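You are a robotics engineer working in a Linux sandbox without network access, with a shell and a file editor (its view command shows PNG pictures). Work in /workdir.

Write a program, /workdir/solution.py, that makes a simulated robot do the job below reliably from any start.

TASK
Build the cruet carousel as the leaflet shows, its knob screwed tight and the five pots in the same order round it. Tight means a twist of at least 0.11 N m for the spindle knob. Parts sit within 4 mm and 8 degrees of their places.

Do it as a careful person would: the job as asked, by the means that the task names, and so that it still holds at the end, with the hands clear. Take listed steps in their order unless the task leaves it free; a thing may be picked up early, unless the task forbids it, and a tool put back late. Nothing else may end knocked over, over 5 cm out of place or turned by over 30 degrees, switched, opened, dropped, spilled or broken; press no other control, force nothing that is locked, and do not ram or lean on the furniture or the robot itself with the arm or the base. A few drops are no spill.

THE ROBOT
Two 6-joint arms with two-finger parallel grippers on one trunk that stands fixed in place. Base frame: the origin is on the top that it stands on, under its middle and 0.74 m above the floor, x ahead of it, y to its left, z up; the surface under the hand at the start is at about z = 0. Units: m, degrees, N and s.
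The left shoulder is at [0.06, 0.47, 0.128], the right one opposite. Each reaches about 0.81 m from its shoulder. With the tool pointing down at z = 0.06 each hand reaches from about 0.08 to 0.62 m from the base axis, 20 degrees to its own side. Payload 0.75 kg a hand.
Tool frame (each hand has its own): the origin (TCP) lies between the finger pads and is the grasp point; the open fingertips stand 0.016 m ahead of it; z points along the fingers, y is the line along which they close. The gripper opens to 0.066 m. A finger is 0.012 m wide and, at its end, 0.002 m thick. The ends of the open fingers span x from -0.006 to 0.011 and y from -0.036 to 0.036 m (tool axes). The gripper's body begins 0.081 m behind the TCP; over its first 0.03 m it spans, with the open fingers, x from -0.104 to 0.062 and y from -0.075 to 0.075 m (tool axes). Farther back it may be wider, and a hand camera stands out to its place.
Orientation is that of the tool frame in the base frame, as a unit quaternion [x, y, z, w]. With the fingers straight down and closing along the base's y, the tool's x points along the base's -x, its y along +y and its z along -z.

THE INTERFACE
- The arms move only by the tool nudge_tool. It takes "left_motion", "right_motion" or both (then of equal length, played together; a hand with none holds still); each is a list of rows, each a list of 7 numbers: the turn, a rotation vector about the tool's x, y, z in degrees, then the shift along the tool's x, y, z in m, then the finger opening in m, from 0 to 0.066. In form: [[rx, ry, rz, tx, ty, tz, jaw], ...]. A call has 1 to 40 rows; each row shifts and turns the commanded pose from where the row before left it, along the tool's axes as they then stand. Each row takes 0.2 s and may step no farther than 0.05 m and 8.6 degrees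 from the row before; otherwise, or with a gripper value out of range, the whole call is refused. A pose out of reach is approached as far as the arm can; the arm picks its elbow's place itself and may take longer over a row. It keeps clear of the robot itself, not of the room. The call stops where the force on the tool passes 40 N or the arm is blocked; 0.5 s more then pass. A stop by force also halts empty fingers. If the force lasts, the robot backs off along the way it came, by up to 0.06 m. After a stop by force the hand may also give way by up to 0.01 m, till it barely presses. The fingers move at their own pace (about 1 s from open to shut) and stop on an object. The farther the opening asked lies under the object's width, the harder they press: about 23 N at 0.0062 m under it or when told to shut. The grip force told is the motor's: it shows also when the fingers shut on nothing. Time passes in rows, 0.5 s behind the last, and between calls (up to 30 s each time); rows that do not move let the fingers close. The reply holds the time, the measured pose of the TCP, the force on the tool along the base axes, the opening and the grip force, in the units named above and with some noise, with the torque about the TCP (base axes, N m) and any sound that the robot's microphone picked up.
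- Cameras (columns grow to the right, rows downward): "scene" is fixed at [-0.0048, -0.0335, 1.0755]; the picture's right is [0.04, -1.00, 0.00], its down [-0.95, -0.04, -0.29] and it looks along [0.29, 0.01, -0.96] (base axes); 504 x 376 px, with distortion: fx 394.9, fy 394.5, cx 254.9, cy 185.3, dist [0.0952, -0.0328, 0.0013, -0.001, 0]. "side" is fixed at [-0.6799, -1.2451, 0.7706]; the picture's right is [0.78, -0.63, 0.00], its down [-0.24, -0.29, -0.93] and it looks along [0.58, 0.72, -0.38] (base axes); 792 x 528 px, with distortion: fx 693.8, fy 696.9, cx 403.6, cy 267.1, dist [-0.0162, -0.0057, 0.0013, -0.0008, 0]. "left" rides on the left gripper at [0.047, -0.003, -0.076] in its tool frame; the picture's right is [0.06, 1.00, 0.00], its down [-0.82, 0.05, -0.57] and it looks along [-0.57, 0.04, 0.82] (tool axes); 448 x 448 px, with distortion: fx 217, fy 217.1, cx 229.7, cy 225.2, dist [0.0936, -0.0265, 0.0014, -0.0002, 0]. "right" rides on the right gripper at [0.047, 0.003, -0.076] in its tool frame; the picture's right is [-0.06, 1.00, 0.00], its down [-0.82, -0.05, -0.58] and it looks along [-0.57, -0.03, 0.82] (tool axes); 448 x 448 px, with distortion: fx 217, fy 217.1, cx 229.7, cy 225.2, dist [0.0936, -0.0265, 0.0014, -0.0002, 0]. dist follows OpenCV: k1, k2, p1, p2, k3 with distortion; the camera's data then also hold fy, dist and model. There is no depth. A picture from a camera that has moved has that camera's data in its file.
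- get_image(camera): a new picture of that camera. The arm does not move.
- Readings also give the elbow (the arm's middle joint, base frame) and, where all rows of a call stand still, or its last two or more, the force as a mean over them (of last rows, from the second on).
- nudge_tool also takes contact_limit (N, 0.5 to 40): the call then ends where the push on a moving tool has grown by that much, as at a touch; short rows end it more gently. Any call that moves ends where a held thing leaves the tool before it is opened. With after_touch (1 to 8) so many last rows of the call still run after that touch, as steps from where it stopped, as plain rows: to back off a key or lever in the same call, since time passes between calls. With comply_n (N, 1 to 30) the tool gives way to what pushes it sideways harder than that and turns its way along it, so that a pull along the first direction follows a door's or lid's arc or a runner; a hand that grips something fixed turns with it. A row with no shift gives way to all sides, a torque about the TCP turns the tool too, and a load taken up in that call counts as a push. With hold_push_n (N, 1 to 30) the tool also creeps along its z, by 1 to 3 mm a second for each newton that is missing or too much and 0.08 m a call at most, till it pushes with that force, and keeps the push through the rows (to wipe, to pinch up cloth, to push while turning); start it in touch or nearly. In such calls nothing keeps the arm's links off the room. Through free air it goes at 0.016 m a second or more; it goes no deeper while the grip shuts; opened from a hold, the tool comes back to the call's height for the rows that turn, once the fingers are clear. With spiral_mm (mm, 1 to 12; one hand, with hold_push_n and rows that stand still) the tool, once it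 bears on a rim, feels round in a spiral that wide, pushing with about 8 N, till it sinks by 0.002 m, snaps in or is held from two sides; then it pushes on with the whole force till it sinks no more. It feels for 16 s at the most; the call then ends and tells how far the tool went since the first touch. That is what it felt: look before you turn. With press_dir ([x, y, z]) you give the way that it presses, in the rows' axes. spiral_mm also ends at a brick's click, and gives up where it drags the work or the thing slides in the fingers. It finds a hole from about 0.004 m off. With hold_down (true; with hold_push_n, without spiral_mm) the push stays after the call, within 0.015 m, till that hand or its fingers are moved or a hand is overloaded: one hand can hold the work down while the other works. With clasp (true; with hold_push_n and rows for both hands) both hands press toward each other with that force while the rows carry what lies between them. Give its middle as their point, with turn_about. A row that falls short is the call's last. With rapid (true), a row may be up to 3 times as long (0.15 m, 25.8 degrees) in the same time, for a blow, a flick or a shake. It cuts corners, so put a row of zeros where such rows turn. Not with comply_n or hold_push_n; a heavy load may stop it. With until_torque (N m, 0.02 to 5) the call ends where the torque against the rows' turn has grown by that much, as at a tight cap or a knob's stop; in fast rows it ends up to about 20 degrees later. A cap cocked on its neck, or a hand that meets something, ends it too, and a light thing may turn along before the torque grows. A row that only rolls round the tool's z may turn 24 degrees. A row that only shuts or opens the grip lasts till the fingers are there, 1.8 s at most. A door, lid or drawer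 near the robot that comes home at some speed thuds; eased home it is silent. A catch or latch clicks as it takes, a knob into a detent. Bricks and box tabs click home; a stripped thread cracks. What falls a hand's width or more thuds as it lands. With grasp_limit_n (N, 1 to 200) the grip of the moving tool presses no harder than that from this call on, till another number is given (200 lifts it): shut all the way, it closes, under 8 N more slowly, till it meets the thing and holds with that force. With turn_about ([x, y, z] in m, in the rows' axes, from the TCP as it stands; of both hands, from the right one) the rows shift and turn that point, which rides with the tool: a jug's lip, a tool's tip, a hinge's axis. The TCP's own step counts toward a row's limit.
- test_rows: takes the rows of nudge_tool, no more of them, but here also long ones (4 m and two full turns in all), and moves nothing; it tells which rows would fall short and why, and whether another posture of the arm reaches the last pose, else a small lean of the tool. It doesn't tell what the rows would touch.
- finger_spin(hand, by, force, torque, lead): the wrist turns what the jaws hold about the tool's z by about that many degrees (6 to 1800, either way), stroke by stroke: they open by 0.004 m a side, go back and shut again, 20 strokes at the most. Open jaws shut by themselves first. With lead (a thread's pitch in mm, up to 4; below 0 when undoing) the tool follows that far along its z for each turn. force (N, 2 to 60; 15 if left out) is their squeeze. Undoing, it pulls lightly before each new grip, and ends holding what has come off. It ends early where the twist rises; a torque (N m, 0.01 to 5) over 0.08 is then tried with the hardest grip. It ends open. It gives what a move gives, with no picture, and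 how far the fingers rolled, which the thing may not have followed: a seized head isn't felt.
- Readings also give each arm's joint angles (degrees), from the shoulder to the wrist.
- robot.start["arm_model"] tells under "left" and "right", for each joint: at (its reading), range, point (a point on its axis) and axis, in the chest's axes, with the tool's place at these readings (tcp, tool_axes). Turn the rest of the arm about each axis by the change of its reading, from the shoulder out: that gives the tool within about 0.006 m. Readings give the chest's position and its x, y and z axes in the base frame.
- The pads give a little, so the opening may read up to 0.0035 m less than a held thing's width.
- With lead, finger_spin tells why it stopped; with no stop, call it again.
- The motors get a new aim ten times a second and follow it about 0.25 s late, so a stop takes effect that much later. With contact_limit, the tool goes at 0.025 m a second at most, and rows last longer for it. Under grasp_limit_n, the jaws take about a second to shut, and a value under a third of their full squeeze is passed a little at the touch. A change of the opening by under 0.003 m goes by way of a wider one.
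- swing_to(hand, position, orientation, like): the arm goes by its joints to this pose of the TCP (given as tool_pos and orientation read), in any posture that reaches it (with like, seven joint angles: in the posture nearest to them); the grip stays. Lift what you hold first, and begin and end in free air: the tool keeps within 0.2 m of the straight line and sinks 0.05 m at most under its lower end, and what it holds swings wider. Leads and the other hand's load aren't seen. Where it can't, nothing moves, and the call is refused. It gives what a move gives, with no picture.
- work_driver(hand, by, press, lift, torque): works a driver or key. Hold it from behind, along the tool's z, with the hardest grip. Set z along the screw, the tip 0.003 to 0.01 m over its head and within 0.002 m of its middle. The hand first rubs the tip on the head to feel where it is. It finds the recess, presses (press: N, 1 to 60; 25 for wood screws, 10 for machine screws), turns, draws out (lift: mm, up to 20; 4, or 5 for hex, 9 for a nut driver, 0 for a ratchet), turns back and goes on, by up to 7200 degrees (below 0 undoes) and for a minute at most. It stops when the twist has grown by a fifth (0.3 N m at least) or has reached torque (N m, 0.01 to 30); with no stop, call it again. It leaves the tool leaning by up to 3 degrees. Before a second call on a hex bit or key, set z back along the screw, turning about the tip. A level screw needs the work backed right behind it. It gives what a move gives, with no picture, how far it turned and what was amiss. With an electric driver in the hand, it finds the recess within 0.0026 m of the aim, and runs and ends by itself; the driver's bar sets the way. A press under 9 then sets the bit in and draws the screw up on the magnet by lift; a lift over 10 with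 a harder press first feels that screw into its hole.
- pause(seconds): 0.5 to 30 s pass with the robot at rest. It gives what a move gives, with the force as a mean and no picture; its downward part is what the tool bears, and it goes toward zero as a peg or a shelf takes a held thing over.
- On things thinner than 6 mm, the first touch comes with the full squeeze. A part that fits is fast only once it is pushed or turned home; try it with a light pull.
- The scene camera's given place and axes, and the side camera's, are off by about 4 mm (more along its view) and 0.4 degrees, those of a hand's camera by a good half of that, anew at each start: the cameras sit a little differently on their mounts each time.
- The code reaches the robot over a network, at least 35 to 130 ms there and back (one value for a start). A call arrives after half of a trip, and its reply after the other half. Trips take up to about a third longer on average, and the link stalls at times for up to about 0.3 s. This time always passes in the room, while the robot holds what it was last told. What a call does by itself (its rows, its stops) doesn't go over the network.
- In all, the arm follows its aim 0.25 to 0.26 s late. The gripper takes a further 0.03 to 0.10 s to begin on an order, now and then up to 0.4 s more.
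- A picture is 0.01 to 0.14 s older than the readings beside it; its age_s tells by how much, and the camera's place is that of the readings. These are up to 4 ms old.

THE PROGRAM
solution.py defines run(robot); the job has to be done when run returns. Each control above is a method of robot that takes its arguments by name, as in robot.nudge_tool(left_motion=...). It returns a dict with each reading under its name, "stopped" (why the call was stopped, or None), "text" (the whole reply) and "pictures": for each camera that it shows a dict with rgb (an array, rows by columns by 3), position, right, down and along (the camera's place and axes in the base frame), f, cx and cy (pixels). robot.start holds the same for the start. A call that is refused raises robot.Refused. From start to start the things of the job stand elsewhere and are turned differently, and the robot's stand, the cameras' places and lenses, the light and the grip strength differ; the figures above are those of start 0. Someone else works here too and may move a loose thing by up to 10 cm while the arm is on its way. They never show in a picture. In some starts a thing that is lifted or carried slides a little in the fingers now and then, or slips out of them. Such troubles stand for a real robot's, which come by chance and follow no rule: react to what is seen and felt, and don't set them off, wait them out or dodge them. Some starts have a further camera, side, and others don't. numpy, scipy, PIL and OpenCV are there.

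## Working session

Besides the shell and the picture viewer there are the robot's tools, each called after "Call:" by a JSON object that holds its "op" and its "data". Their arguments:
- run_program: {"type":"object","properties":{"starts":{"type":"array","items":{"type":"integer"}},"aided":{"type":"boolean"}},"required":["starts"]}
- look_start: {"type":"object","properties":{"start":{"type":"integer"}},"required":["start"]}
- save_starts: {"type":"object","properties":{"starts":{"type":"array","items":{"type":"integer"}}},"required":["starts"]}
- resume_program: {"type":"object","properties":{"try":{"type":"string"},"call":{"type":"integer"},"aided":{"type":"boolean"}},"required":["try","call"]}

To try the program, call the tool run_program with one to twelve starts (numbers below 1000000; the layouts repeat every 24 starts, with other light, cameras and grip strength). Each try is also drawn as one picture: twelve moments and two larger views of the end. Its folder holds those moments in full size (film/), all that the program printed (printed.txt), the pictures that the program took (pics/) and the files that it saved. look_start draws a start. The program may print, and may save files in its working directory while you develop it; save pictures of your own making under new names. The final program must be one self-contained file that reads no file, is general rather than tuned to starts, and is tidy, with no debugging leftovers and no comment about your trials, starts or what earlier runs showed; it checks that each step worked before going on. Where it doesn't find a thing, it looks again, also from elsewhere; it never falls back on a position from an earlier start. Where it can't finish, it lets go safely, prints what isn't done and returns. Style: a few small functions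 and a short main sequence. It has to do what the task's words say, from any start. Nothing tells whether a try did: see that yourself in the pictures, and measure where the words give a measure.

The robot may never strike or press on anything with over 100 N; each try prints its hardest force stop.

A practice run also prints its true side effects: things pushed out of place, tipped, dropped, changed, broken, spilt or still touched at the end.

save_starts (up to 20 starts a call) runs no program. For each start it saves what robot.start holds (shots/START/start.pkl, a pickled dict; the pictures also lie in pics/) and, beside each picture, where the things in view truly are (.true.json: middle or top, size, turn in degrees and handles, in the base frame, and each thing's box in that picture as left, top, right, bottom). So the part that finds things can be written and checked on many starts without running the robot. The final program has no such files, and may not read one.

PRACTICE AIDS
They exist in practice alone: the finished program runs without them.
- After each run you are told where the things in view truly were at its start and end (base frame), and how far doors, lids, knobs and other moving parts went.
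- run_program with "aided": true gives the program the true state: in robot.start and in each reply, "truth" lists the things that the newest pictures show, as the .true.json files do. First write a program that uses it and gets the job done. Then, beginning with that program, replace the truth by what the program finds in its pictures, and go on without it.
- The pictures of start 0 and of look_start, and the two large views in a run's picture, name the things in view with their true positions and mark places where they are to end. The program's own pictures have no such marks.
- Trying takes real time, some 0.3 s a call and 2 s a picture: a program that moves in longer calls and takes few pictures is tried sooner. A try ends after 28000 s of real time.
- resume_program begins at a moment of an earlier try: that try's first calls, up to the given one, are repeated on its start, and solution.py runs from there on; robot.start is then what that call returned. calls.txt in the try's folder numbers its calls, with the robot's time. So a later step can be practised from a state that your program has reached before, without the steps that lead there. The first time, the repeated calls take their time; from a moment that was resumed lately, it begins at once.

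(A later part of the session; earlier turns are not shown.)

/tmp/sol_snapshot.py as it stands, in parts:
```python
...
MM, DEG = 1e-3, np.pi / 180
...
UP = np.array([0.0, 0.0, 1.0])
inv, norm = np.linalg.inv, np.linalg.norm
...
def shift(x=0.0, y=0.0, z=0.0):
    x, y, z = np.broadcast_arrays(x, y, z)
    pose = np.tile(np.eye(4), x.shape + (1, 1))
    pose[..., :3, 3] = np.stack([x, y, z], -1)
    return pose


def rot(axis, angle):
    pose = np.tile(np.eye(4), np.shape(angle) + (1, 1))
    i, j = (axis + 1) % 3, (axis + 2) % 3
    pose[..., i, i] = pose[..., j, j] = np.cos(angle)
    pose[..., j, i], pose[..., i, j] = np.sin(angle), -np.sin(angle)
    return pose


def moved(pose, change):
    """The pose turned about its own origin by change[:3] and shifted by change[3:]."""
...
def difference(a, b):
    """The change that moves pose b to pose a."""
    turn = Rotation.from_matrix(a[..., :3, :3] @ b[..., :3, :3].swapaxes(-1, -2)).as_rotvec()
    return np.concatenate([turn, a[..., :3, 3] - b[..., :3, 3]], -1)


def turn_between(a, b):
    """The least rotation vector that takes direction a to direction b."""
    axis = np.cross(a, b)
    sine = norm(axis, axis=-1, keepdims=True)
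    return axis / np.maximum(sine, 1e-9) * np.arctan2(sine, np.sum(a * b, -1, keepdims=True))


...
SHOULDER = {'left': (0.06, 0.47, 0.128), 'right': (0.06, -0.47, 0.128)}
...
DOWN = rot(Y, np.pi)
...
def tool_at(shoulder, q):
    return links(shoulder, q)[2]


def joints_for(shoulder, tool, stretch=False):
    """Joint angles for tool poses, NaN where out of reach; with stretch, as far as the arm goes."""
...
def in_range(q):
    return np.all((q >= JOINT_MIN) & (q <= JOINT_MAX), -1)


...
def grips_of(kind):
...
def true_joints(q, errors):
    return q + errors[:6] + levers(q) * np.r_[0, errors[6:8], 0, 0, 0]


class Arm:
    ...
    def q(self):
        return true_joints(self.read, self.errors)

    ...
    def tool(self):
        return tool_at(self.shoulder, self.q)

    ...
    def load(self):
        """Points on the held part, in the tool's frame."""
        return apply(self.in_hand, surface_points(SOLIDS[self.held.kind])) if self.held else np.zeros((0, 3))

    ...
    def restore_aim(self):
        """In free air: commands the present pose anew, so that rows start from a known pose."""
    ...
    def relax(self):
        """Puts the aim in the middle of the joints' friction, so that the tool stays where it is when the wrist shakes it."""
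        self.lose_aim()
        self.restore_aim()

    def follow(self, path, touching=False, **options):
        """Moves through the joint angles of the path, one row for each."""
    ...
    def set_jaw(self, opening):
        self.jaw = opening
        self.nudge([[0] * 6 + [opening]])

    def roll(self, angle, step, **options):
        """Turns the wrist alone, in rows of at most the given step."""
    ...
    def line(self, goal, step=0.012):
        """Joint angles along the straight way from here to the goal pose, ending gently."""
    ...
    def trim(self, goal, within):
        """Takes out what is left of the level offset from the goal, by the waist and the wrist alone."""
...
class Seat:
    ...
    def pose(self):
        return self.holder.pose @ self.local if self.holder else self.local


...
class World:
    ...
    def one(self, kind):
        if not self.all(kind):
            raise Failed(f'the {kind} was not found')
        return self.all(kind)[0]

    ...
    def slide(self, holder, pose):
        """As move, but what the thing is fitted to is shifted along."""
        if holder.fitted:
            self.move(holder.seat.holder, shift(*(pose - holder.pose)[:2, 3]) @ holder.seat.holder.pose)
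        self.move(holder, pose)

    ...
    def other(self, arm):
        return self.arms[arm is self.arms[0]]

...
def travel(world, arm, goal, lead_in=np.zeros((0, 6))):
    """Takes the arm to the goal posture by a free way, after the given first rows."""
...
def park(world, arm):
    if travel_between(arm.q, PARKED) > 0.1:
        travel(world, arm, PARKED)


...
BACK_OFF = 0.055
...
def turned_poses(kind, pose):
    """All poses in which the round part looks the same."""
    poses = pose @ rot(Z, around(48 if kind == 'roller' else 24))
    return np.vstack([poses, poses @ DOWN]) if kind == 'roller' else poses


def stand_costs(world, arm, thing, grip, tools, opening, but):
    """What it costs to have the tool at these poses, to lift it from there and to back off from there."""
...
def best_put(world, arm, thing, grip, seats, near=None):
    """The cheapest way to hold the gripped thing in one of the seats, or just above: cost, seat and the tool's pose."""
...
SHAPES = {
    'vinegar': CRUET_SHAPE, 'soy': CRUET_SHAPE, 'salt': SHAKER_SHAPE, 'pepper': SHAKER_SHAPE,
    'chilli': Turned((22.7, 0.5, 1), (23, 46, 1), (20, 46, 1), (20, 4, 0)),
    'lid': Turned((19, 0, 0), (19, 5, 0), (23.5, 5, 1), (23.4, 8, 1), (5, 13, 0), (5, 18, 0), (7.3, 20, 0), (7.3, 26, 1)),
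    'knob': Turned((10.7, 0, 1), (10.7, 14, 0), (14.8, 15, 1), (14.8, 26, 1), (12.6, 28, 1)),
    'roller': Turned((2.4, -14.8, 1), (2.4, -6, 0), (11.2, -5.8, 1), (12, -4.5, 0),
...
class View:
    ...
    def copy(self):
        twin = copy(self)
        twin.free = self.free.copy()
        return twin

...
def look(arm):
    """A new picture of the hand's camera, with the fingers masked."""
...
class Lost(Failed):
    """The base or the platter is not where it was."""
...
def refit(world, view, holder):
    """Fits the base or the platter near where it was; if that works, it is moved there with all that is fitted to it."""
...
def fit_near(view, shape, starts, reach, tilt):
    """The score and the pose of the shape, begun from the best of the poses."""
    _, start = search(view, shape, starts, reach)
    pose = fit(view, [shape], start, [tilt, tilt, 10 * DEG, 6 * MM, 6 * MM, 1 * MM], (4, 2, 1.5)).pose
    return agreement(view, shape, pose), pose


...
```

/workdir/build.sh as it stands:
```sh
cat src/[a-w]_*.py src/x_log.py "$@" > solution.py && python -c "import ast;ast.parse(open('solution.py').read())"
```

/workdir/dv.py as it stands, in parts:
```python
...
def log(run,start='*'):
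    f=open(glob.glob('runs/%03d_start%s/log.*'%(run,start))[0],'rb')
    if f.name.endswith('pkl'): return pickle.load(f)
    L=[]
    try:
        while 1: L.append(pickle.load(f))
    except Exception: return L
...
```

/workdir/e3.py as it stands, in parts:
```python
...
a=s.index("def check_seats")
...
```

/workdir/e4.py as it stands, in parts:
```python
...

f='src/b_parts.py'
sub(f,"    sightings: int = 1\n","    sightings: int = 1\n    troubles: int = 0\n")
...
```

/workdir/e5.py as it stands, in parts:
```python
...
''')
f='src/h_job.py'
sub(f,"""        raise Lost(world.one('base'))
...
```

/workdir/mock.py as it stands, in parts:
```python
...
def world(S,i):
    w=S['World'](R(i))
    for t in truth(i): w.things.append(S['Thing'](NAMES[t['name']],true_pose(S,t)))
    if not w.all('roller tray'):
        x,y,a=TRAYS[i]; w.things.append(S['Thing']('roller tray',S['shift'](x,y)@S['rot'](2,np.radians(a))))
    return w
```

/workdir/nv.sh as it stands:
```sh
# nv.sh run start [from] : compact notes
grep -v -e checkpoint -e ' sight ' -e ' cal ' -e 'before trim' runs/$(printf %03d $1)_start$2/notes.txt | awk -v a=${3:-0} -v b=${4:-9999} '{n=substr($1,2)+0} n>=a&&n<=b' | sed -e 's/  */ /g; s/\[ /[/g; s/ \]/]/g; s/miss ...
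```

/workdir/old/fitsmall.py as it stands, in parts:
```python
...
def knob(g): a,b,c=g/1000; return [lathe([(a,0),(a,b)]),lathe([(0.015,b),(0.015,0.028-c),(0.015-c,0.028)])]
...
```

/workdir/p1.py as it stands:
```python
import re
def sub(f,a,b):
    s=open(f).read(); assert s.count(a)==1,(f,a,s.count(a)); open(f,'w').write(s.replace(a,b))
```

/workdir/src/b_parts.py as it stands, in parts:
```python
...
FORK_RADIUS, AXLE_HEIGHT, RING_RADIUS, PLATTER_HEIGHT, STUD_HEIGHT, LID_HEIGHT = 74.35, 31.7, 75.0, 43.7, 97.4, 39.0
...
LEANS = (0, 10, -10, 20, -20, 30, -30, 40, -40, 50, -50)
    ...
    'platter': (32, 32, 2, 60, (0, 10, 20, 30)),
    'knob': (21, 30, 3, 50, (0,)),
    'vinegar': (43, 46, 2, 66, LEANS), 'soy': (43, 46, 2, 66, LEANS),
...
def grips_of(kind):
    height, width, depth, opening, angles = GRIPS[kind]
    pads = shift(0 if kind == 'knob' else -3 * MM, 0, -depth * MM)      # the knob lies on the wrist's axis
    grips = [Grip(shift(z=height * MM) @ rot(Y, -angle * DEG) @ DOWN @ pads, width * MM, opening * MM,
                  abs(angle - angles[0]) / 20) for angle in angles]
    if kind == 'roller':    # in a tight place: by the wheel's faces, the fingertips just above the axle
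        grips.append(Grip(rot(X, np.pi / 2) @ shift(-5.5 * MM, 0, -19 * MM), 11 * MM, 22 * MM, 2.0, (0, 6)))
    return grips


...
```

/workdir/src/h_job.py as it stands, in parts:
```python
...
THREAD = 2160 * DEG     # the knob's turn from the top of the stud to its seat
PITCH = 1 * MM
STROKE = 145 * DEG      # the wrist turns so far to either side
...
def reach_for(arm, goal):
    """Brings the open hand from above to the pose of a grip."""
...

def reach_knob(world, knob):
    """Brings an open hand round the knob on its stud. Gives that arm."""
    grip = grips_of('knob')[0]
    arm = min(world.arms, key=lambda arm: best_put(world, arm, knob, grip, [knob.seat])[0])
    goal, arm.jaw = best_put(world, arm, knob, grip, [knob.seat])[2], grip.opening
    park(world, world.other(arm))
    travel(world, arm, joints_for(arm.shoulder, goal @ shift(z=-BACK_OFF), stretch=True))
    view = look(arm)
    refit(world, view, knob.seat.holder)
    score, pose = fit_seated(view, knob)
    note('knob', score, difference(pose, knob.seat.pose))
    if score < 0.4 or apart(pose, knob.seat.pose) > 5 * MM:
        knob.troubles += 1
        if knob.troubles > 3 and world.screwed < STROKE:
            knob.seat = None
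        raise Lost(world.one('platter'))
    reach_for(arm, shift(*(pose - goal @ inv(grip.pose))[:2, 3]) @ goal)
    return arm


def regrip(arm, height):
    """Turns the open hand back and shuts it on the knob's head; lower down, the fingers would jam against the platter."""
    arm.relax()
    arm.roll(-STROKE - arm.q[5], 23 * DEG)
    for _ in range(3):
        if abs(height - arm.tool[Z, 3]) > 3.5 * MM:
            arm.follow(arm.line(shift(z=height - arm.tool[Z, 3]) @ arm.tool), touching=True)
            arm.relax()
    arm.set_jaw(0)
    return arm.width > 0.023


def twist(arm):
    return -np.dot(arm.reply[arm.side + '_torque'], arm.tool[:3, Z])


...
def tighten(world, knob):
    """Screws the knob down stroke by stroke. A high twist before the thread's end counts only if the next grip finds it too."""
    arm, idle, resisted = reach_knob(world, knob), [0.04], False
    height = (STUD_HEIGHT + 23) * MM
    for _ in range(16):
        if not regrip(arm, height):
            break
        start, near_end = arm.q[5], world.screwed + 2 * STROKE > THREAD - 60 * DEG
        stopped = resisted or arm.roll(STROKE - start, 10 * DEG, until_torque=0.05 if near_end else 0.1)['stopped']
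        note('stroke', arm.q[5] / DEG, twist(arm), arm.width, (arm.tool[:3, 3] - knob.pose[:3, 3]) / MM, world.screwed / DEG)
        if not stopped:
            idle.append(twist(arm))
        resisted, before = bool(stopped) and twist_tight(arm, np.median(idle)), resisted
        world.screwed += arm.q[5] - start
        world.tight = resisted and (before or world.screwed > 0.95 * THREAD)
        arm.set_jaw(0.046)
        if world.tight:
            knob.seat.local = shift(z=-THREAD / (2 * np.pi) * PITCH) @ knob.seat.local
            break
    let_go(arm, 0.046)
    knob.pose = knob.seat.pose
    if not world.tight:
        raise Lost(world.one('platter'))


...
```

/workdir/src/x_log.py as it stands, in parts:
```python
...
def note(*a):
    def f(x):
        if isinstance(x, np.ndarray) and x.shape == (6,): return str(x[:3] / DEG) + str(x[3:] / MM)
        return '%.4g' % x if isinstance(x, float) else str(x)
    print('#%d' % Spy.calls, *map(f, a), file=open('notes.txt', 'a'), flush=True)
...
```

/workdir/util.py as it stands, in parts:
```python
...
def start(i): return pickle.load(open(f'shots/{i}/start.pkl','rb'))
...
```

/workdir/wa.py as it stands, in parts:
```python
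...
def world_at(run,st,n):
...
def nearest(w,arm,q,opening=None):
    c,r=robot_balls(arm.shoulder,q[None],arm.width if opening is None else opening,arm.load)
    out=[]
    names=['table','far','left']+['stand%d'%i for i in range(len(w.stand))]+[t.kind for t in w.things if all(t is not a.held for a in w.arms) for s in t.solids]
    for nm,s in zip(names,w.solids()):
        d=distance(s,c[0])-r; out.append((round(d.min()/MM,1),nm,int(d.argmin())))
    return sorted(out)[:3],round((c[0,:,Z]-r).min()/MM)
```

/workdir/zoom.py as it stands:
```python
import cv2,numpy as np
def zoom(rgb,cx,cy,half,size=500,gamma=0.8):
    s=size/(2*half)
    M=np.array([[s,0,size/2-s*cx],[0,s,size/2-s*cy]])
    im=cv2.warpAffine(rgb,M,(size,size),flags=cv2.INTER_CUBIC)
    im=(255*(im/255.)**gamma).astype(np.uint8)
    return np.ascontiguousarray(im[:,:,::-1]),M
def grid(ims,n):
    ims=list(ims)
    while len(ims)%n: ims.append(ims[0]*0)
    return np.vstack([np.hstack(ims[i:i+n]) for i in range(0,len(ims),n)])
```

View /workdir/shots/17/pics/000_scene.png

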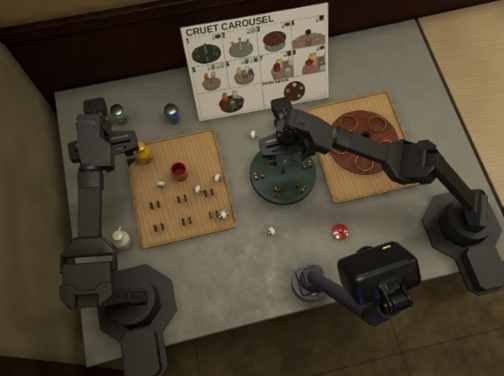

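```bash
cd /workdir && cat > t54.py <<'E'
from wa import *
w=world_at(25,'41',174); k=w.one('knob'); print(k.pose[:3,3], w.one('leaflet').pose[:3,3])
for arm in w.arms:
  for ang in (0,10,-10,20,-20,30,-30,40,-40):
    g=shift(z=21*MM)@rot(Y,-ang*DEG)@DOWN@shift(0,0,-3*MM)
    tools=turned_poses('knob',k.pose)@g; q=joints_for(arm.shoulder,tools); ok=in_range(q)
    if not ok.any(): print(arm.side,ang,'no reach'); continue
    gaps=w.gaps(arm,q,0.05,but=[k]); c=stand_costs(w,arm,k,grips_of('knob')[0],tools,0.05,[k]); i=np.argmax(gaps)
    w2=copy(w); w2.things=[t for t in w.things if t is not k]
    print(arm.side,ang,ok.sum(),'gap %.1f cost %.1f'%(gaps.max()/MM,c.min()),nearest(w2,arm,q[i],0.05))
E
python t54.py
```

```text
[ 0.51 -0.04 -0.  ] [ 0.57 -0.02  0.  ]
left 0 no reach
left 10 no reach
left -10 no reach
left 20 no reach
left -20 no reach
left 30 3 gap -1.7 cost inf ([(np.float64(-1.7), 'platter', 64), (np.float64(4.9), 'table', 13), (np.float64(23.8), 'roller', 84)], 5)
left -30 2 gap -3.6 cost inf ([(np.float64(-3.6), 'platter', 35), (np.float64(10.9), 'table', 38), (np.float64(26.4), 'base', 29)], 11)
left 40 6 gap 4.8 cost 11.4 ([(np.float64(4.8), 'table', 13), (np.float64(7.3), 'platter', 74), (np.float64(19.1), 'leaflet', 82)], 5)
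left -40 5 gap 7.3 cost 10.7 ([(np.float64(7.3), 'platter', 73), (np.float64(12.5), 'table', 38), (np.float64(19.1), 'leaflet', 65)], 13)
right 0 no reach
right 10 5 gap 6.5 cost 4.2 ([(np.float64(6.5), 'table', 40), (np.float64(17.6), 'platter', 34), (np.float64(35.5), 'leaflet', 89)], 7)
right -10 3 gap 8.6 cost 6.3 ([(np.float64(8.6), 'table', 11), (np.float64(15.6), 'platter', 59), (np.float64(34.4), 'platter', 89)], 9)
right 20 9 gap 5.5 cost 2.2 ([(np.float64(5.5), 'table', 40), (np.float64(14.4), 'platter', 84), (np.float64(32.4), 'roller', 84)], 6)
right -20 8 gap 9.6 cost 1.7 ([(np.float64(9.6), 'table', 11), (np.float64(18.3), 'platter', 58), (np.float64(21.9), 'leaflet', 73)], 10)
right 30 9 gap 4.9 cost 3.2 ([(np.float64(4.9), 'table', 40), (np.float64(11.1), 'platter', 34), (np.float64(32.0), 'base', 28)], 5)
right -30 8 gap 10.9 cost 2.2 ([(np.float64(10.9), 'table', 11), (np.float64(15.1), 'leaflet', 73), (np.float64(21.3), 'platter', 58)], 11)
right 40 10 gap 4.8 cost 4.4 ([(np.float64(4.8), 'table', 40), (np.float64(7.8), 'leaflet', 74), (np.float64(23.6), 'platter', 29)], 5)
right -40 9 gap 12.5 cost 3.2 ([(np.float64(12.5), 'table', 11), (np.float64(17.4), 'platter', 58), (np.float64(17.9), 'platter tray', 90)], 13)
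```

```bash
cd /workdir && python - <<'E'
import json,glob,numpy as np
out=[]
for s in list(range(24))+list(range(100,120)):
    t=json.load(open('shots/%d/pics/000_scene.true.json'%s)); t=t['things'] if isinstance(t,dict) else t
    b=[x for x in t if x['name']=='cruet stand base']
    if b:
        c=b[0]['centre']; out.append((round(min(np.hypot(c[0]-.06,c[1]-y) for y in (.47,-.47)),3),s%24,c[:2]))
print(sorted(out)[::-1][:16]); print(sorted(out)[:3])
import pickle
m=pickle.load(open('shots/0/start.pkl','rb'))['arm_model']['left']
print([j['range'] for j in m['joints']] if 'joints' in m else m.keys())
E
python - <<'E'
from dv import *
for st in ('35','39','36','34','32','62','49','51','33','41','43','46'):
    L=log(25,st); last={}
    for e in L:
        t=e['r'].get('truth') or []; t=t['things'] if isinstance(t,dict) else t
        for x in t:
            if x['name']=='cruet stand base':
                c=np.r_[x['centre'][:2],x['yaw']]
                if 'b' in last and (norm(c[:2]-last['b'][0][:2])>0.0045 or abs(c[2]-last['b'][0][2])>3): print(st,last['b'][1],'->',e['n'],e['name'],last['b'][0]*(1e3,1e3,1),c*(1e3,1e3,1),[a['held'] for a in e.get('arms',{}).values()])
                last['b']=c,e['n']
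    del L
E
```

```text
[(np.float64(0.552), 16, [0.356, 0.004]), (np.float64(0.552), 16, [0.356, 0.004]), (np.float64(0.54), 13, [0.35, 0.015]), (np.float64(0.54), 13, [0.35, 0.015]), (np.float64(0.535), 7, [0.393, 0.051]), (np.float64(0.535), 7, [0.393, 0.051]), (np.float64(0.533), 17, [0.337, -0.015]), (np.float64(0.533), 17, [0.337, -0.015]), (np.float64(0.525), 11, [0.329, 0.019]), (np.float64(0.525), 11, [0.329, 0.019]), (np.float64(0.525), 5, [0.318, -0.013]), (np.float64(0.525), 5, [0.318, -0.013]), (np.float64(0.524), 15, [0.343, 0.029]), (np.float64(0.524), 15, [0.343, 0.029]), (np.float64(0.523), 14, [0.308, 0.01]), (np.float64(0.523), 14, [0.308, 0.01])]
[(np.float64(0.461), 21, [0.282, 0.066]), (np.float64(0.461), 21, [0.282, 0.066]), (np.float64(0.472), 9, [0.238, 0.033])]
dict_keys(['at', 'range', 'point', 'axis', 'slides', 'tcp', 'tool_axes'])
35 271 -> 272 nudge_tool [329.  18.  -9.] [329.  23. -12.] [None, None]
35 283 -> 284 nudge_tool [328.  24. -13.] [324.  27. -12.] [None, None]
35 300 -> 301 nudge_tool [318.  28. -12.] [299.  41. -21.] [None, None]
35 324 -> 325 nudge_tool [294.  38. -25.] [289.  38. -28.] [None, None]
35 336 -> 337 nudge_tool [288.  38. -29.] [278.  41. -34.] [None, None]
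34 268 -> 269 nudge_tool [306.  14. -89.] [301.  17. -92.] [None, None]
33 271 -> 272 nudge_tool [237.  32.  94.] [233.  29.  96.] [None, None]
46 11 -> 12 nudge_tool [305. -61. -90.] [313. -45. -89.] [None, None]
46 12 -> 13 get_image [313. -45. -89.] [318. -36. -90.] [None, None]
46 13 -> 14 nudge_tool [318. -36. -90.] [329. -13. -90.] [None, None]
```

```bash
cd /workdir && cat t42.py; python t42.py 25 35 262 345 | cut -c1-190 | awk 'NR<48'; sh nv.sh 25 35 255 352 | cut -c1-140
```

```text
from dv import *
run,st,a,b=map(int,sys.argv[1:5])
L=log(run,st); last=None
for e in L:
    if not a<=e['n']<=b: continue
    t=e['r'].get('truth') or []; t=t['things'] if isinstance(t,dict) else t
    k=[x for x in t if 'knob' in x['name']]; bs=[x for x in t if 'base' in x['name']]+[x for x in t if x['name']=='cruet platter']
    kw=e['kw']; side='left' if 'left_motion' in kw else 'right' if 'right_motion' in kw else kw.get('hand',kw.get('camera'))
    if side=='scene': continue
    m=np.array(kw.get(side+'_motion',[[0]*7])); r=e['r']
    print(e['n'],e['name'][:5],'rz %.0f'%m[:,2].sum(),'jaw %.0f'%(m[-1,6]*1e3),'| w %.1f'%(r[side+'_grip_width']*1e3),'q6 %.0f'%r[side+'_joint angles'][6],'z %.1f'%(r[side+'_tool_pos'][2]*1e3),'F',r[side+'_ft_force'],'Tz',r[side+'_torque'][2],'|',[(x['centre'],x['yaw'],x['tilt']) for x in k],[x['yaw'] for x in bs], 'SOUND' if 'sound' in r['text'].lower() else '')
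262 nudge rz 1 jaw 41 | w 40.8 q6 -4 z 177.5 F [-7.4, 13.5, -6.6] Tz 0.02 | [([0.329, 0.018, 0.111], 156.0, 0)] [-9.0, -49.0] 
263 nudge rz -4 jaw 66 | w 66.0 q6 -0 z 240.7 F [-0.8, 0.2, -5.9] Tz 0.01 | [([0.329, 0.018, 0.111], 156.0, 0)] [-9.0, -49.0] 
#255 pick error [-0.22 -0.01 0.26][0.26 -0.57 2.43]
#256 width 0.028
#258 held knob 0.5324 [0.87 1.45 0.][0.22 0.51 0.08]
#258 refit platter 0.9159 523 [0.13 0.14 -0.82][-0.33 -0.55 0.09]
#259 hover error [0.42 0.11 -0.02][-0.11 0.36 -2.54]
#260 put error [-0.03 0.1 0.01][-0.18 -0.18 2.05]
#264 refit platter 0.9455 550 [0.39 0.13 -0.02][0.21 -0.48 -1.07]
#264 seated knob 0.7166 [0.66 0.88 -2.63][-1.73 0.99 -0.19] 1.101
#266 refit platter 0.9244 622 [0.39 0.23 0.02][-0.55 -0.28 -0.16]
#266 knob 0.7241 [0.52 -0.34 2.79][-0.44 1.18 0.06]
#268 pick error [-0. -0.14 -0.19][0.03 0.34 0.52]
#272 stroke 144.7 0.05812 0.0269 [-1.13 4.16 22.16] 0
#277 stroke 144.2 0.002834 0.0261 [-1.23 5.09 19.37] 289.6
#284 stroke 144.2 0.03984 0.0266 [-9.17 9.62 20.97] 578.6
#289 stroke 144 0.03833 0.0267 [-10.77 10.33 21.11] 867.6
#294 stroke 144.2 0.05022 0.0263 [-14.54 11.22 18.88] 1156
#301 STOPPED nudge_tool stopped in row 22 (left hand): the torque grew by the amount asked; the commanded pose is now the measured one
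#301 stroke 58.58 -0.0107 0.0276 [-34.01 10.62 22.76] 1445
#308 twist 0.03992 [0.03, 0.14, 0.13, 0.15, 0.16, 0.2, 0.21]
#312 stroke -144.8 -0.124 0.0269 [-30.9 13.13 21.31] 1665
#316 twist 0.03992 [-0.08, -0.02, 0.02, 0.0]
#325 stroke 144.3 0.06192 0.0288 [-37.73 17.57 22.83] 1675
#330 stroke 144.5 0.0554 0.0267 [-39.52 19.87 17.61] 1964
#337 STOPPED nudge_tool stopped in row 10 (left hand): the torque grew by the amount asked; the commanded pose is now the measured one
#337 stroke -66.32 -0.09969 0.0276 [-43.61 21.92 19.2] 2253
#342 twist 0.04511 [0.06, 0.18, 0.16, 0.18, 0.21]
#348 choice vinegar left 1.583 0.046 10.07 True
#350 pick change [-0.06 -0.03 -4.11][-1.4 0.76 -0.5]Traceback (most recent call last):
  File "/workdir/t42.py", line 11, in <module>
    print(e['n'],e['name'][:5],'rz %.0f'%m[:,2].sum(),'jaw %.0f'%(m[-1,6]*1e3),'| w %.1f'%(r[side+'_grip_width']*1e3),'q6 %.0f'%r[side+'_joint angles'][6],'z %.1f'%(r[side+'_tool_pos'][2]*1e3),'F',r[side+'_ft_force'],'Tz',r[side+'_torque'][2],'|',[(x['centre'],x['yaw'],x['tilt']) for x in k],[x['yaw'] for x in bs], 'SOUND' if 'sound' in r['text'].lower() else '')
                                                                                           ~^^^^^^^^^^^^^^^^^^^^
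KeyError: 'left_grip_width'
```

```bash
cd /workdir && cat > t42.py <<'E'
from dv import *
run,st,a,b=map(int,sys.argv[1:5])
L=log(run,st); last=None
for e,nx in zip(L,L[1:]):
    if not a<=e['n']<=b or e['name']=='get_image': continue
    t=e['r'].get('truth') or []; t=t['things'] if isinstance(t,dict) else t
    k=[x for x in t if 'knob' in x['name']]; bs=[x for x in t if 'base' in x['name']]
    kw=e['kw']; side='left' if 'left_motion' in kw else 'right' if 'right_motion' in kw else kw.get('hand',kw.get('camera'))
    m=np.array(kw.get(side+'_motion',[[0]*7])); r=e['r']; A=nx['arms'][side]
    T=tool_at(SHOULDER[side]+A['errors'][14:],true_joints(A['read'],A['errors']))
    print(e['n'],e['name'][:1],'rz %4.0f'%m[:,2].sum(),'w %.1f'%(r[side+'_grip_width']*1e3),'tool',np.round(T[:3,3]*1e3,1),'lean',np.round(T[:2,2]/DEG,1),'F',np.round(r[side+'_ft_force']).astype(int),'| knob',np.round(np.array(k[0]['centre'])*1e3).astype(int) if k else '',k and k[0]['yaw'],[x['yaw'] for x in bs],'q',np.round(A['read'][1:3]/DEG,1),'aim-read',np.round((A['aim']-A['read'])[:5]/DEG,1))
E
python t42.py 25 35 268 303
```

```text
268 n rz   -0 w 50.0 tool [330.9  15.4 121.9] lean [ 0.1 -0. ] F [ 3 -3  4] | knob [329  18 111] 156.0 [-9.0] q [35.9 57.1] aim-read [-0.  -1.9  0.2 -0.  -0.1]
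269 s rz    0 w 50.0 tool [330.7  15.7 121.5] lean [0.1 0.1] F [ 4 -6  0] | knob [329  18 111] 156.0 [-9.0] q [35.9 57.1] aim-read [ 0.  -1.9  0.1 -0.  -0.1]
270 n rz -149 w 50.0 tool [330.3  16.4 119.9] lean [-0.1  0.2] F [ 3 -7  1] | knob [329  18 111] 156.0 [-9.0] q [35.9 57.5] aim-read [-0.  -1.9 -0.2  0.1 -0. ]
271 n rz    0 w 26.9 tool [330.6  16.5 120.1] lean [0.  0.2] F [-1  2  0] | knob [329  18 111] 156.0 [-9.0] q [35.9 57.4] aim-read [-0.  -1.9 -0.2 -0.   0. ]
272 n rz  290 w 26.9 tool [328.4  19.1 119.4] lean [-0.4  0.9] F [ 3 -6  6] | knob [329  23 111] -134.0 [-12.0] q [35.8 57.8] aim-read [ 0.  -1.8 -0.5 -0.  -0.6]
273 n rz    0 w 45.7 tool [329.9  17.1 119.3] lean [0.  0.4] F [-3  7 -4] | knob [329  23 111] -134.0 [-12.0] q [35.8 57.8] aim-read [-0.  -1.9  0.2 -0.  -0.1]
274 s rz    0 w 45.7 tool [329.4  17.9 115.8] lean [-0.1  0.5] F [  8 -14   2] | knob [329  23 111] -134.0 [-12.0] q [35.8 58.5] aim-read [-0.  -1.9 -0.5 -0.   0.4]
275 n rz -290 w 45.7 tool [329.2  18.6 117.4] lean [-0.2  0.7] F [ 2 -3  0] | knob [329  23 111] -134.0 [-12.0] q [35.8 58.2] aim-read [-0.  -1.8 -0.3 -0.  -0.1]
276 n rz    0 w 26.1 tool [330.8  19.6 117.4] lean [-0.1  0.7] F [-3  6 -1] | knob [329  23 111] -130.0 [-12.0] q [35.8 58.2] aim-read [-0.2 -1.8 -0.3 -0.1 -0.1]
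277 n rz  290 w 26.1 tool [328.3  20.  116.6] lean [-0.3  1.1] F [  5 -11   4] | knob [328  24 110] -60.0 [-13.0] q [35.7 58.5] aim-read [ 0.  -1.8 -0.5 -0.1 -0.3]
278 n rz    0 w 46.0 tool [328.3  19.6 116.8] lean [-0.3  0.9] F [ 2 -4 -1] | knob [328  24 110] -60.0 [-13.0] q [35.7 58.5] aim-read [-0.  -1.9  0.2 -0.  -0.1]
279 s rz    0 w 46.0 tool [328.   20.7 113.7] lean [-0.4  1.1] F [  7 -13   3] | knob [328  24 110] -60.0 [-13.0] q [35.7 59.1] aim-read [-0.  -1.9 -0.4 -0.   0.3]
280 n rz -290 w 46.0 tool [327.4  21.5 114.6] lean [-0.6  1.3] F [ 2 -4 -1] | knob [328  24 110] -60.0 [-13.0] q [35.6 59.1] aim-read [-0.  -1.8 -0.4 -0.  -0.1]
281 n rz    0 w 46.0 tool [326.5  22.9 121.2] lean [-0.7  1.3] F [ 1 -2 -5] | knob [328  24 110] -60.0 [-13.0] q [35.1 58.6] aim-read [-0.  -1.9  0.2 -0.  -0.1]
282 s rz    0 w 46.0 tool [326.1  23.6 120.1] lean [-0.7  1.5] F [  5 -11   2] | knob [328  24 110] -60.0 [-13.0] q [35.1 59. ] aim-read [ 0.  -1.8 -0.1 -0.1 -0. ]
283 n rz    0 w 27.2 tool [329.6  24.9 119.7] lean [-0.3  1.4] F [ 11 -14   4] | knob [328  24 110] -55.0 [-13.0] q [35.  59.1] aim-read [-0.3 -1.8 -0.3 -0.3  0.4]
284 n rz  290 w 26.6 tool [320.4  24.5 118.2] lean [-1.3  2.1] F [-6  8 -3] | knob [324  27 109] 17.0 [-12.0] q [34.9 59.6] aim-read [ 0.4 -1.7 -0.7  0.1 -0.4]
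285 n rz    0 w 45.8 tool [323.8  24.3 120.6] lean [-0.8  1.8] F [-5  6 -4] | knob [324  27 109] 16.0 [-12.0] q [34.9 59.1] aim-read [-0.  -1.9  0.2 -0.  -0.1]
286 s rz    0 w 45.8 tool [323.2  25.2 119. ] lean [-1.  2.] F [ 0 -1 -3] | knob [324  27 109] 16.0 [-12.0] q [34.9 59.5] aim-read [-0.  -1.9 -0.1 -0.  -0. ]
287 n rz -290 w 45.8 tool [323.7  24.5 120.2] lean [-0.8  1.8] F [  7 -13   3] | knob [324  27 109] 16.0 [-12.0] q [34.8 59.3] aim-read [-0.  -1.8  0.  -0.   0. ]
288 n rz    0 w 27.2 tool [325.3  26.1 119.6] lean [-0.7  2. ] F [  9 -13   6] | knob [324  27 109] 21.0 [-12.0] q [34.8 59.4] aim-read [-0.2 -1.8 -0.1 -0.2  0. ]
289 n rz  290 w 26.7 tool [318.8  25.2 118.3] lean [-1.2  2.5] F [-8  8 -4] | knob [321  29 109] 93.0 [-12.0] q [34.8 59.8] aim-read [ 0.4 -1.8 -0.5 -0.  -0.3]
290 n rz    0 w 45.7 tool [320.3  26.2 118.7] lean [-1.3  2.4] F [-4  5 -4] | knob [320  28 108] 93.0 [-12.0] q [34.8 59.8] aim-read [-0.  -1.9  0.2 -0.  -0.1]
291 s rz    0 w 45.7 tool [320.4  26.3 118.7] lean [-1.3  2.4] F [ 4 -5  0] | knob [320  28 108] 93.0 [-12.0] q [34.8 59.8] aim-read [-0.  -1.9  0.2  0.  -0.1]
292 n rz -289 w 45.7 tool [320.   27.7 117.4] lean [-1.5  2.7] F [ 1 -1 -2] | knob [320  28 108] 93.0 [-12.0] q [34.7 60.1] aim-read [-0.1 -1.8 -0.2 -0.  -0.1]
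293 n rz    0 w 26.9 tool [322.2  28.2 117.7] lean [-1.2  2.6] F [ 3 -3  0] | knob [320  28 108] 96.0 [-12.0] q [34.7 60.1] aim-read [-0.2 -1.8 -0.1 -0.2  0. ]
294 n rz  290 w 26.3 tool [315.   26.1 116.1] lean [-1.5  3. ] F [-7  7 -3] | knob [318  29 108] 166.0 [-12.0] q [34.7 60.4] aim-read [ 0.5 -1.8 -0.4 -0.1 -0.1]
295 n rz    0 w 46.1 tool [314.6  25.8 115.1] lean [-1.4  3. ] F [ 4 -7  3] | knob [318  28 107] 166.0 [-12.0] q [34.7 60.6] aim-read [-0.  -1.9  0.2 -0.  -0.1]
296 s rz    0 w 46.1 tool [314.6  26.  115.1] lean [-1.4  3.1] F [ 1 -2 -1] | knob [318  28 107] 166.0 [-12.0] q [34.7 60.6] aim-read [-0.  -1.9  0.2 -0.  -0.1]
297 n rz -289 w 46.1 tool [313.5  27.3 112.5] lean [-1.7  3.3] F [-3  3 -4] | knob [318  28 107] 166.0 [-12.0] q [34.6 61.2] aim-read [-0.  -1.8 -0.4  0.1  0.1]
298 n rz    0 w 46.1 tool [312.7  30.1 121.2] lean [-1.7  3.5] F [ 3 -5 -3] | knob [318  28 107] 166.0 [-12.0] q [33.9 60.8] aim-read [-0.  -1.9  0.2 -0.  -0.1]
299 s rz    0 w 46.1 tool [312.6  30.3 121.2] lean [-1.6  3.5] F [ 4 -8  1] | knob [318  28 107] 166.0 [-12.0] q [33.8 61. ] aim-read [-0.  -1.8  0.  -0.   0. ]
300 n rz    0 w 28.2 tool [320.   33.9 120.9] lean [-0.9  3.7] F [10 -8  1] | knob [318  28 107] -178.0 [-12.0] q [33.8 61. ] aim-read [-0.6 -1.8  0.  -0.8  0.2]
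301 n rz  290 w 27.6 tool [295.5  25.5 120. ] lean [-3.2  3.7] F [-1  1 -1] | knob [299  40 107] -24.0 [-21.0] q [33.6 61.6] aim-read [0. 0. 0. 0. 0.]
302 n rz    2 w 27.6 tool [295.1  25.7 120. ] lean [-3.3  3.8] F [-7 11 -1] | knob [299  40 107] -27.0 [-21.0] q [33.6 61.6] aim-read [ 0.  -0.  -0.   0.  -0.1]
303 n rz    2 w 27.6 tool [294.9  25.9 119.9] lean [-3.4  3.9] F [-2  3  3] | knob [299  40 107] -29.0 [-21.0] q [33.7 61.6] aim-read [ 0.  -0.   0.   0.1 -0.2]
```

```bash
cd /workdir && for s in 32 33 34 36 39 49 51 62; do echo -n "$s: "; grep ' stroke ' runs/025_start$s/notes.txt | sed 's/[][]/ /g' | awk '{printf "w%.1f (%.0f %.0f %.0f)  ", $5*1000, $6,$7,$8}'; echo; done; python ev.py 400 110 25:35:258,266 25:33:$(grep ' knob 0' runs/025_start33/notes.txt | grep -v -e held -e seated | head -1 | cut -d' ' -f1 | tr -d '#') 25:39:$(grep ' knob 0' runs/025_start39/notes.txt | grep -v -e held -e seated | head -1 | cut -d' ' -f1 | tr -d '#'); grep ' cal ' runs/025_start35/notes.txt | sed -n '4p;8p' | sed 's/  */ /g'; ls lop*
```

```text
32: w28.3 (2 -0 23)  w28.3 (-0 0 23)  w28.4 (0 1 23)  w28.5 (-0 1 23)  w28.5 (0 0 24)  w28.3 (0 0 25)  w28.3 (0 0 25)  w28.2 (-1 2 26)  
33: w28.5 (-0 1 24)  w28.2 (1 0 26)  w26.8 (-6 -3 22)  w28.1 (2 -2 23)  w27.7 (-0 -6 24)  w0.1 (-22 -15 26)  w28.5 (-2 1 22)  w28.6 (-1 1 23)  w28.4 (-0 0 23)  w28.3 (-2 1 25)  
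34: w28.4 (-2 5 24)  w28.0 (0 4 21)  w27.9 (-0 5 20)  w28.5 (-1 5 20)  w28.1 (-0 5 19)  w28.1 (-1 5 20)  w28.4 (-9 9 20)  w28.4 (-7 8 22)  
36: w27.0 (-0 2 22)  w26.9 (0 2 22)  w26.7 (-2 3 21)  w26.8 (-2 4 19)  w26.6 (-6 7 18)  w28.5 (-10 10 22)  w28.5 (-10 10 21)  w28.4 (-9 10 21)  
39: w28.3 (-3 4 24)  w26.7 (-8 7 20)  w26.6 (-2 18 21)  w26.5 (-20 14 21)  w26.5 (-23 24 19)  w26.4 (-34 28 20)  w0.0 (-22 44 19)  w28.2 (-3 2 21)  w28.2 (-3 2 21)  w28.2 (-4 3 21)  w28.4 (-6 4 21)  
49: w28.2 (3 -3 24)  w28.4 (3 -2 24)  w28.3 (3 -2 24)  w28.4 (3 -2 24)  w28.5 (3 -2 24)  w28.6 (2 -2 24)  w28.5 (3 -1 24)  w28.3 (2 -3 25)  
51: w28.4 (2 -1 23)  w28.4 (1 -1 22)  w28.2 (0 -0 21)  w28.5 (1 -0 21)  w28.3 (-0 0 20)  w28.2 (1 0 19)  w28.2 (1 0 25)  w28.5 (0 1 24)  
62: w27.0 (-2 5 22)  w27.5 (0 4 22)  w28.4 (0 4 23)  w28.4 (1 4 25)  w28.3 (1 4 24)  w28.3 (1 4 24)  w28.3 (4 2 25)  w28.4 (2 4 26)  
#16 cal 0.627 0.746 [-0.79 -0.28 0.16 1.04 0.17 1.12 0.06 0.06 -0.03 0.06 -0.01] [-56.89 85.48 -3.35][ -443.61 -3125.9 99.69]
#26 cal 0.7069 0.7637 [-0.61 -0.17 -0.17 1.91 -0.51 -0.32 0.2 0.01 -0.03 -0.19 -0.02] [ 74.83 27.19 -50.94][-1885.86 -6851.43 209.89]ls: cannot access 'lop*': No such file or directory
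```

View /workdir/v/c.png

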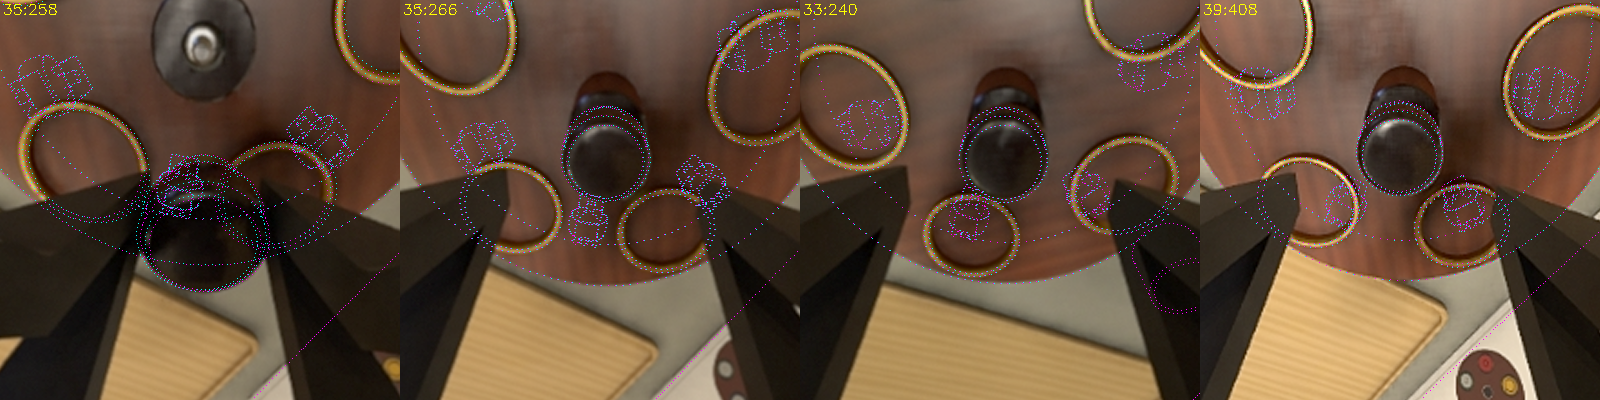

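```bash
cd /workdir && python - <<'E'
from p1 import sub
f='src/h_job.py'
s=open(f).read()
a=s.index('def reach_knob'); b=s.index('def twist(arm)')
s=s[:a]+'''def find_knob(world, view, knob):
    """Finds the knob on its stud, and with it the carousel's place. Gives the tool's pose for turning it."""
    pose = shift(z=-min(world.screwed, THREAD) / (2 * np.pi) * PITCH) @ knob.seat.pose
    score, found = fit_near(view, SHAPES['knob'], pose[None], 0.012, 1 * DEG)
    note('knob', score, difference(found, pose))
    if score < 0.4:
        knob.troubles += 1
        if knob.troubles > 3 and world.screwed < STROKE:
            knob.seat = None
        raise Lost(world.one('platter'))
    world.slide(knob.seat.holder, shift(*(found - pose)[:2, 3]) @ knob.seat.holder.pose)


def knob_grip(knob, tool):
    """The upright pose nearest to the tool's in which the fingers meet the knob's head but stay clear of the platter."""
    pose = moved(tool, np.r_[turn_between(tool[:3, Z], -UP), 0, 0, 0])
    pose[:3, 3] = knob.seat.pose[:3, 3] + 21 * MM * UP
    return pose


def reach_knob(world, knob):
    """Brings an open hand round the knob on its stud. Gives that arm."""
    grip = grips_of('knob')[0]
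    arm = min(world.arms, key=lambda arm: best_put(world, arm, knob, grip, [knob.seat])[0])
    goal, arm.jaw = best_put(world, arm, knob, grip, [knob.seat])[2], grip.opening
    park(world, world.other(arm))
    travel(world, arm, joints_for(arm.shoulder, goal @ shift(z=-BACK_OFF), stretch=True))
    view = look(arm)
    refit(world, view, knob.seat.holder)
    find_knob(world, view, knob)
    reach_for(arm, knob_grip(knob, goal))
    arm.relax()
    return arm


def regrip(world, arm, knob):
    """Turns the open hand back, centres it on the knob and shuts it."""
    arm.restore_aim()
    arm.roll(-STROKE - arm.q[5], 23 * DEG)
    find_knob(world, look(arm), knob)
    goal = knob_grip(knob, arm.tool)
    for _ in range(3):
        miss = difference(goal, arm.tool)
        if norm(miss[:3]) > 2 * DEG or norm(miss[3:]) > 4 * MM:
            arm.follow(arm.line(goal), touching=True)
            arm.relax()
    arm.trim(goal, 1 * MM)
    note('centred', difference(arm.tool, goal))
    arm.set_jaw(0)
    probe(arm, knob)
    return arm.width > 0.023


'''+s[b:]
open(f,'w').write(s)
sub(f,'''    height = (STUD_HEIGHT + 23) * MM
''','')
sub(f,'''regrip(arm, height)''','''regrip(world, arm, knob)''')
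sub(f,'''        if not stopped:
''','''        probe(arm, knob)
        if not stopped:
''')
sub('src/b_parts.py',"'knob': (21, 30, 3, 50, (0,)),","'knob': (21, 30, 3, 50, LEANS[:9]),")
sub('src/b_parts.py',"    pads = shift(0 if kind == 'knob' else -3 * MM, 0, -depth * MM)      # the knob lies on the wrist's axis\n","    pads = shift(-3 * MM, 0, -depth * MM)\n")
open('src/x_log.py','a').write('''PROBE = False
def probe(arm, knob):
    if not PROBE: return
    view = look(arm); s, p = fit_near(view, SHAPES['knob'], (shift(*arm.tool[:2, 3], knob.seat.pose[2, 3] - 0.003))[None], 0.012, 1 * DEG)
    note('probe', s, 'in tool', (inv(arm.tool) @ p @ shift(z=0.021))[:3, 3] / MM, 'w', arm.width)
''')
E
ls runs/025_start35/ckpt*knob* runs/025_start39/ckpt*knob*; cat m7.py; cat t53_0.log; ls lop*
```

```text
runs/025_start35/ckpt_248_knob.pkl
runs/025_start35/ckpt_264_knob.pkl
runs/025_start39/ckpt_365_knob.pkl
runs/025_start39/ckpt_379_knob.pkl
runs/025_start39/ckpt_386_knob.pkl
runs/025_start39/ckpt_406_knob.pkl
runs/025_start39/ckpt_542_knob.pkl
RESUME = '/workdir/runs/021_start26/ckpt_200_knob.pkl'
def run(robot):
    global STEPS
    try:
        world = restored(robot, RESUME)
        STEPS = STEPS[:3]
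        try: assemble(world)
        except Failed as e: print('FAILED', e); traceback.print_exc()
    except Exception: traceback.print_exc()
    save_log()
ls: cannot access 'lop*': No such file or directory
```

```bash
cd /workdir; ps aux | grep t53 | head; ls -la lop*.pkl; wc -l src/*.py m5.py m7.py; cat build.sh; cat m5.py; cat m7.py
```

```text
agent     7672  0.0  0.0   4320  2576 ?        S    05:02   0:00 grep t53
   135 src/a_geom.py
   161 src/b_parts.py
   181 src/c_arm.py
   368 src/d_plan.py
   366 src/e_see.py
   305 src/f_find.py
   256 src/g_look.py
   340 src/h_job.py
    57 src/x_log.py
    53 src/y_aided.py
    26 m5.py
    10 m7.py
  2258 total
cat src/[a-w]_*.py src/x_log.py "$@" > solution.py && python -c "import ast;ast.parse(open('solution.py').read())"
RESUME = None
SPOIL = []
if 1:
    true_set_down, spoilt = set_down, set()
    def set_down(world, arm, goal):
        if SPOIL and arm.held.kind in POTS and arm.held.kind not in spoilt:
            spoilt.add(arm.held.kind); a, r = world.chance.uniform(0, 6.28), world.chance.uniform(4.5, 7) * MM
            note('SPOIL', r / MM, a / DEG)
            arm.follow(arm.line(shift(r * np.cos(a), r * np.sin(a), 0.018) @ goal), touching=True); arm.trim(shift(r * np.cos(a), r * np.sin(a), 0) @ goal, 1 * MM)
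            true_set_down(world, arm, shift(r * np.cos(a), r * np.sin(a), 0) @ goal)
            return 0
        return true_set_down(world, arm, goal)
def run(robot):
    t = robot.start.get('truth') or []; t = t['things'] if isinstance(t, dict) else t
    SPOIL.extend(x for x in t for c in ((0.31, 0.267), (0.324, 0.234)) if x['name'] == 'roller' and norm(np.subtract(x['centre'][:2], c)) < 0.002)
    try:
        if RESUME: world = restored(robot, RESUME)
        else:
            robot = Spy(robot); world = robot.world = World(robot)
            survey(world)
            for arm in world.arms[::-1]: learn_errors(world, arm)
            sweep(world, PAINTS, 0.32)
        try: assemble(world)
        except Failed as e: print('FAILED', e); traceback.print_exc()
        stand_clear(world)
    except Exception: traceback.print_exc()
RESUME = '/workdir/runs/021_start26/ckpt_200_knob.pkl'
def run(robot):
    global STEPS
    try:
        world = restored(robot, RESUME)
        STEPS = STEPS[:3]
        try: assemble(world)
        except Failed as e: print('FAILED', e); traceback.print_exc()
    except Exception: traceback.print_exc()
    save_log()ls: cannot access 'lop*.pkl': No such file or directory
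```

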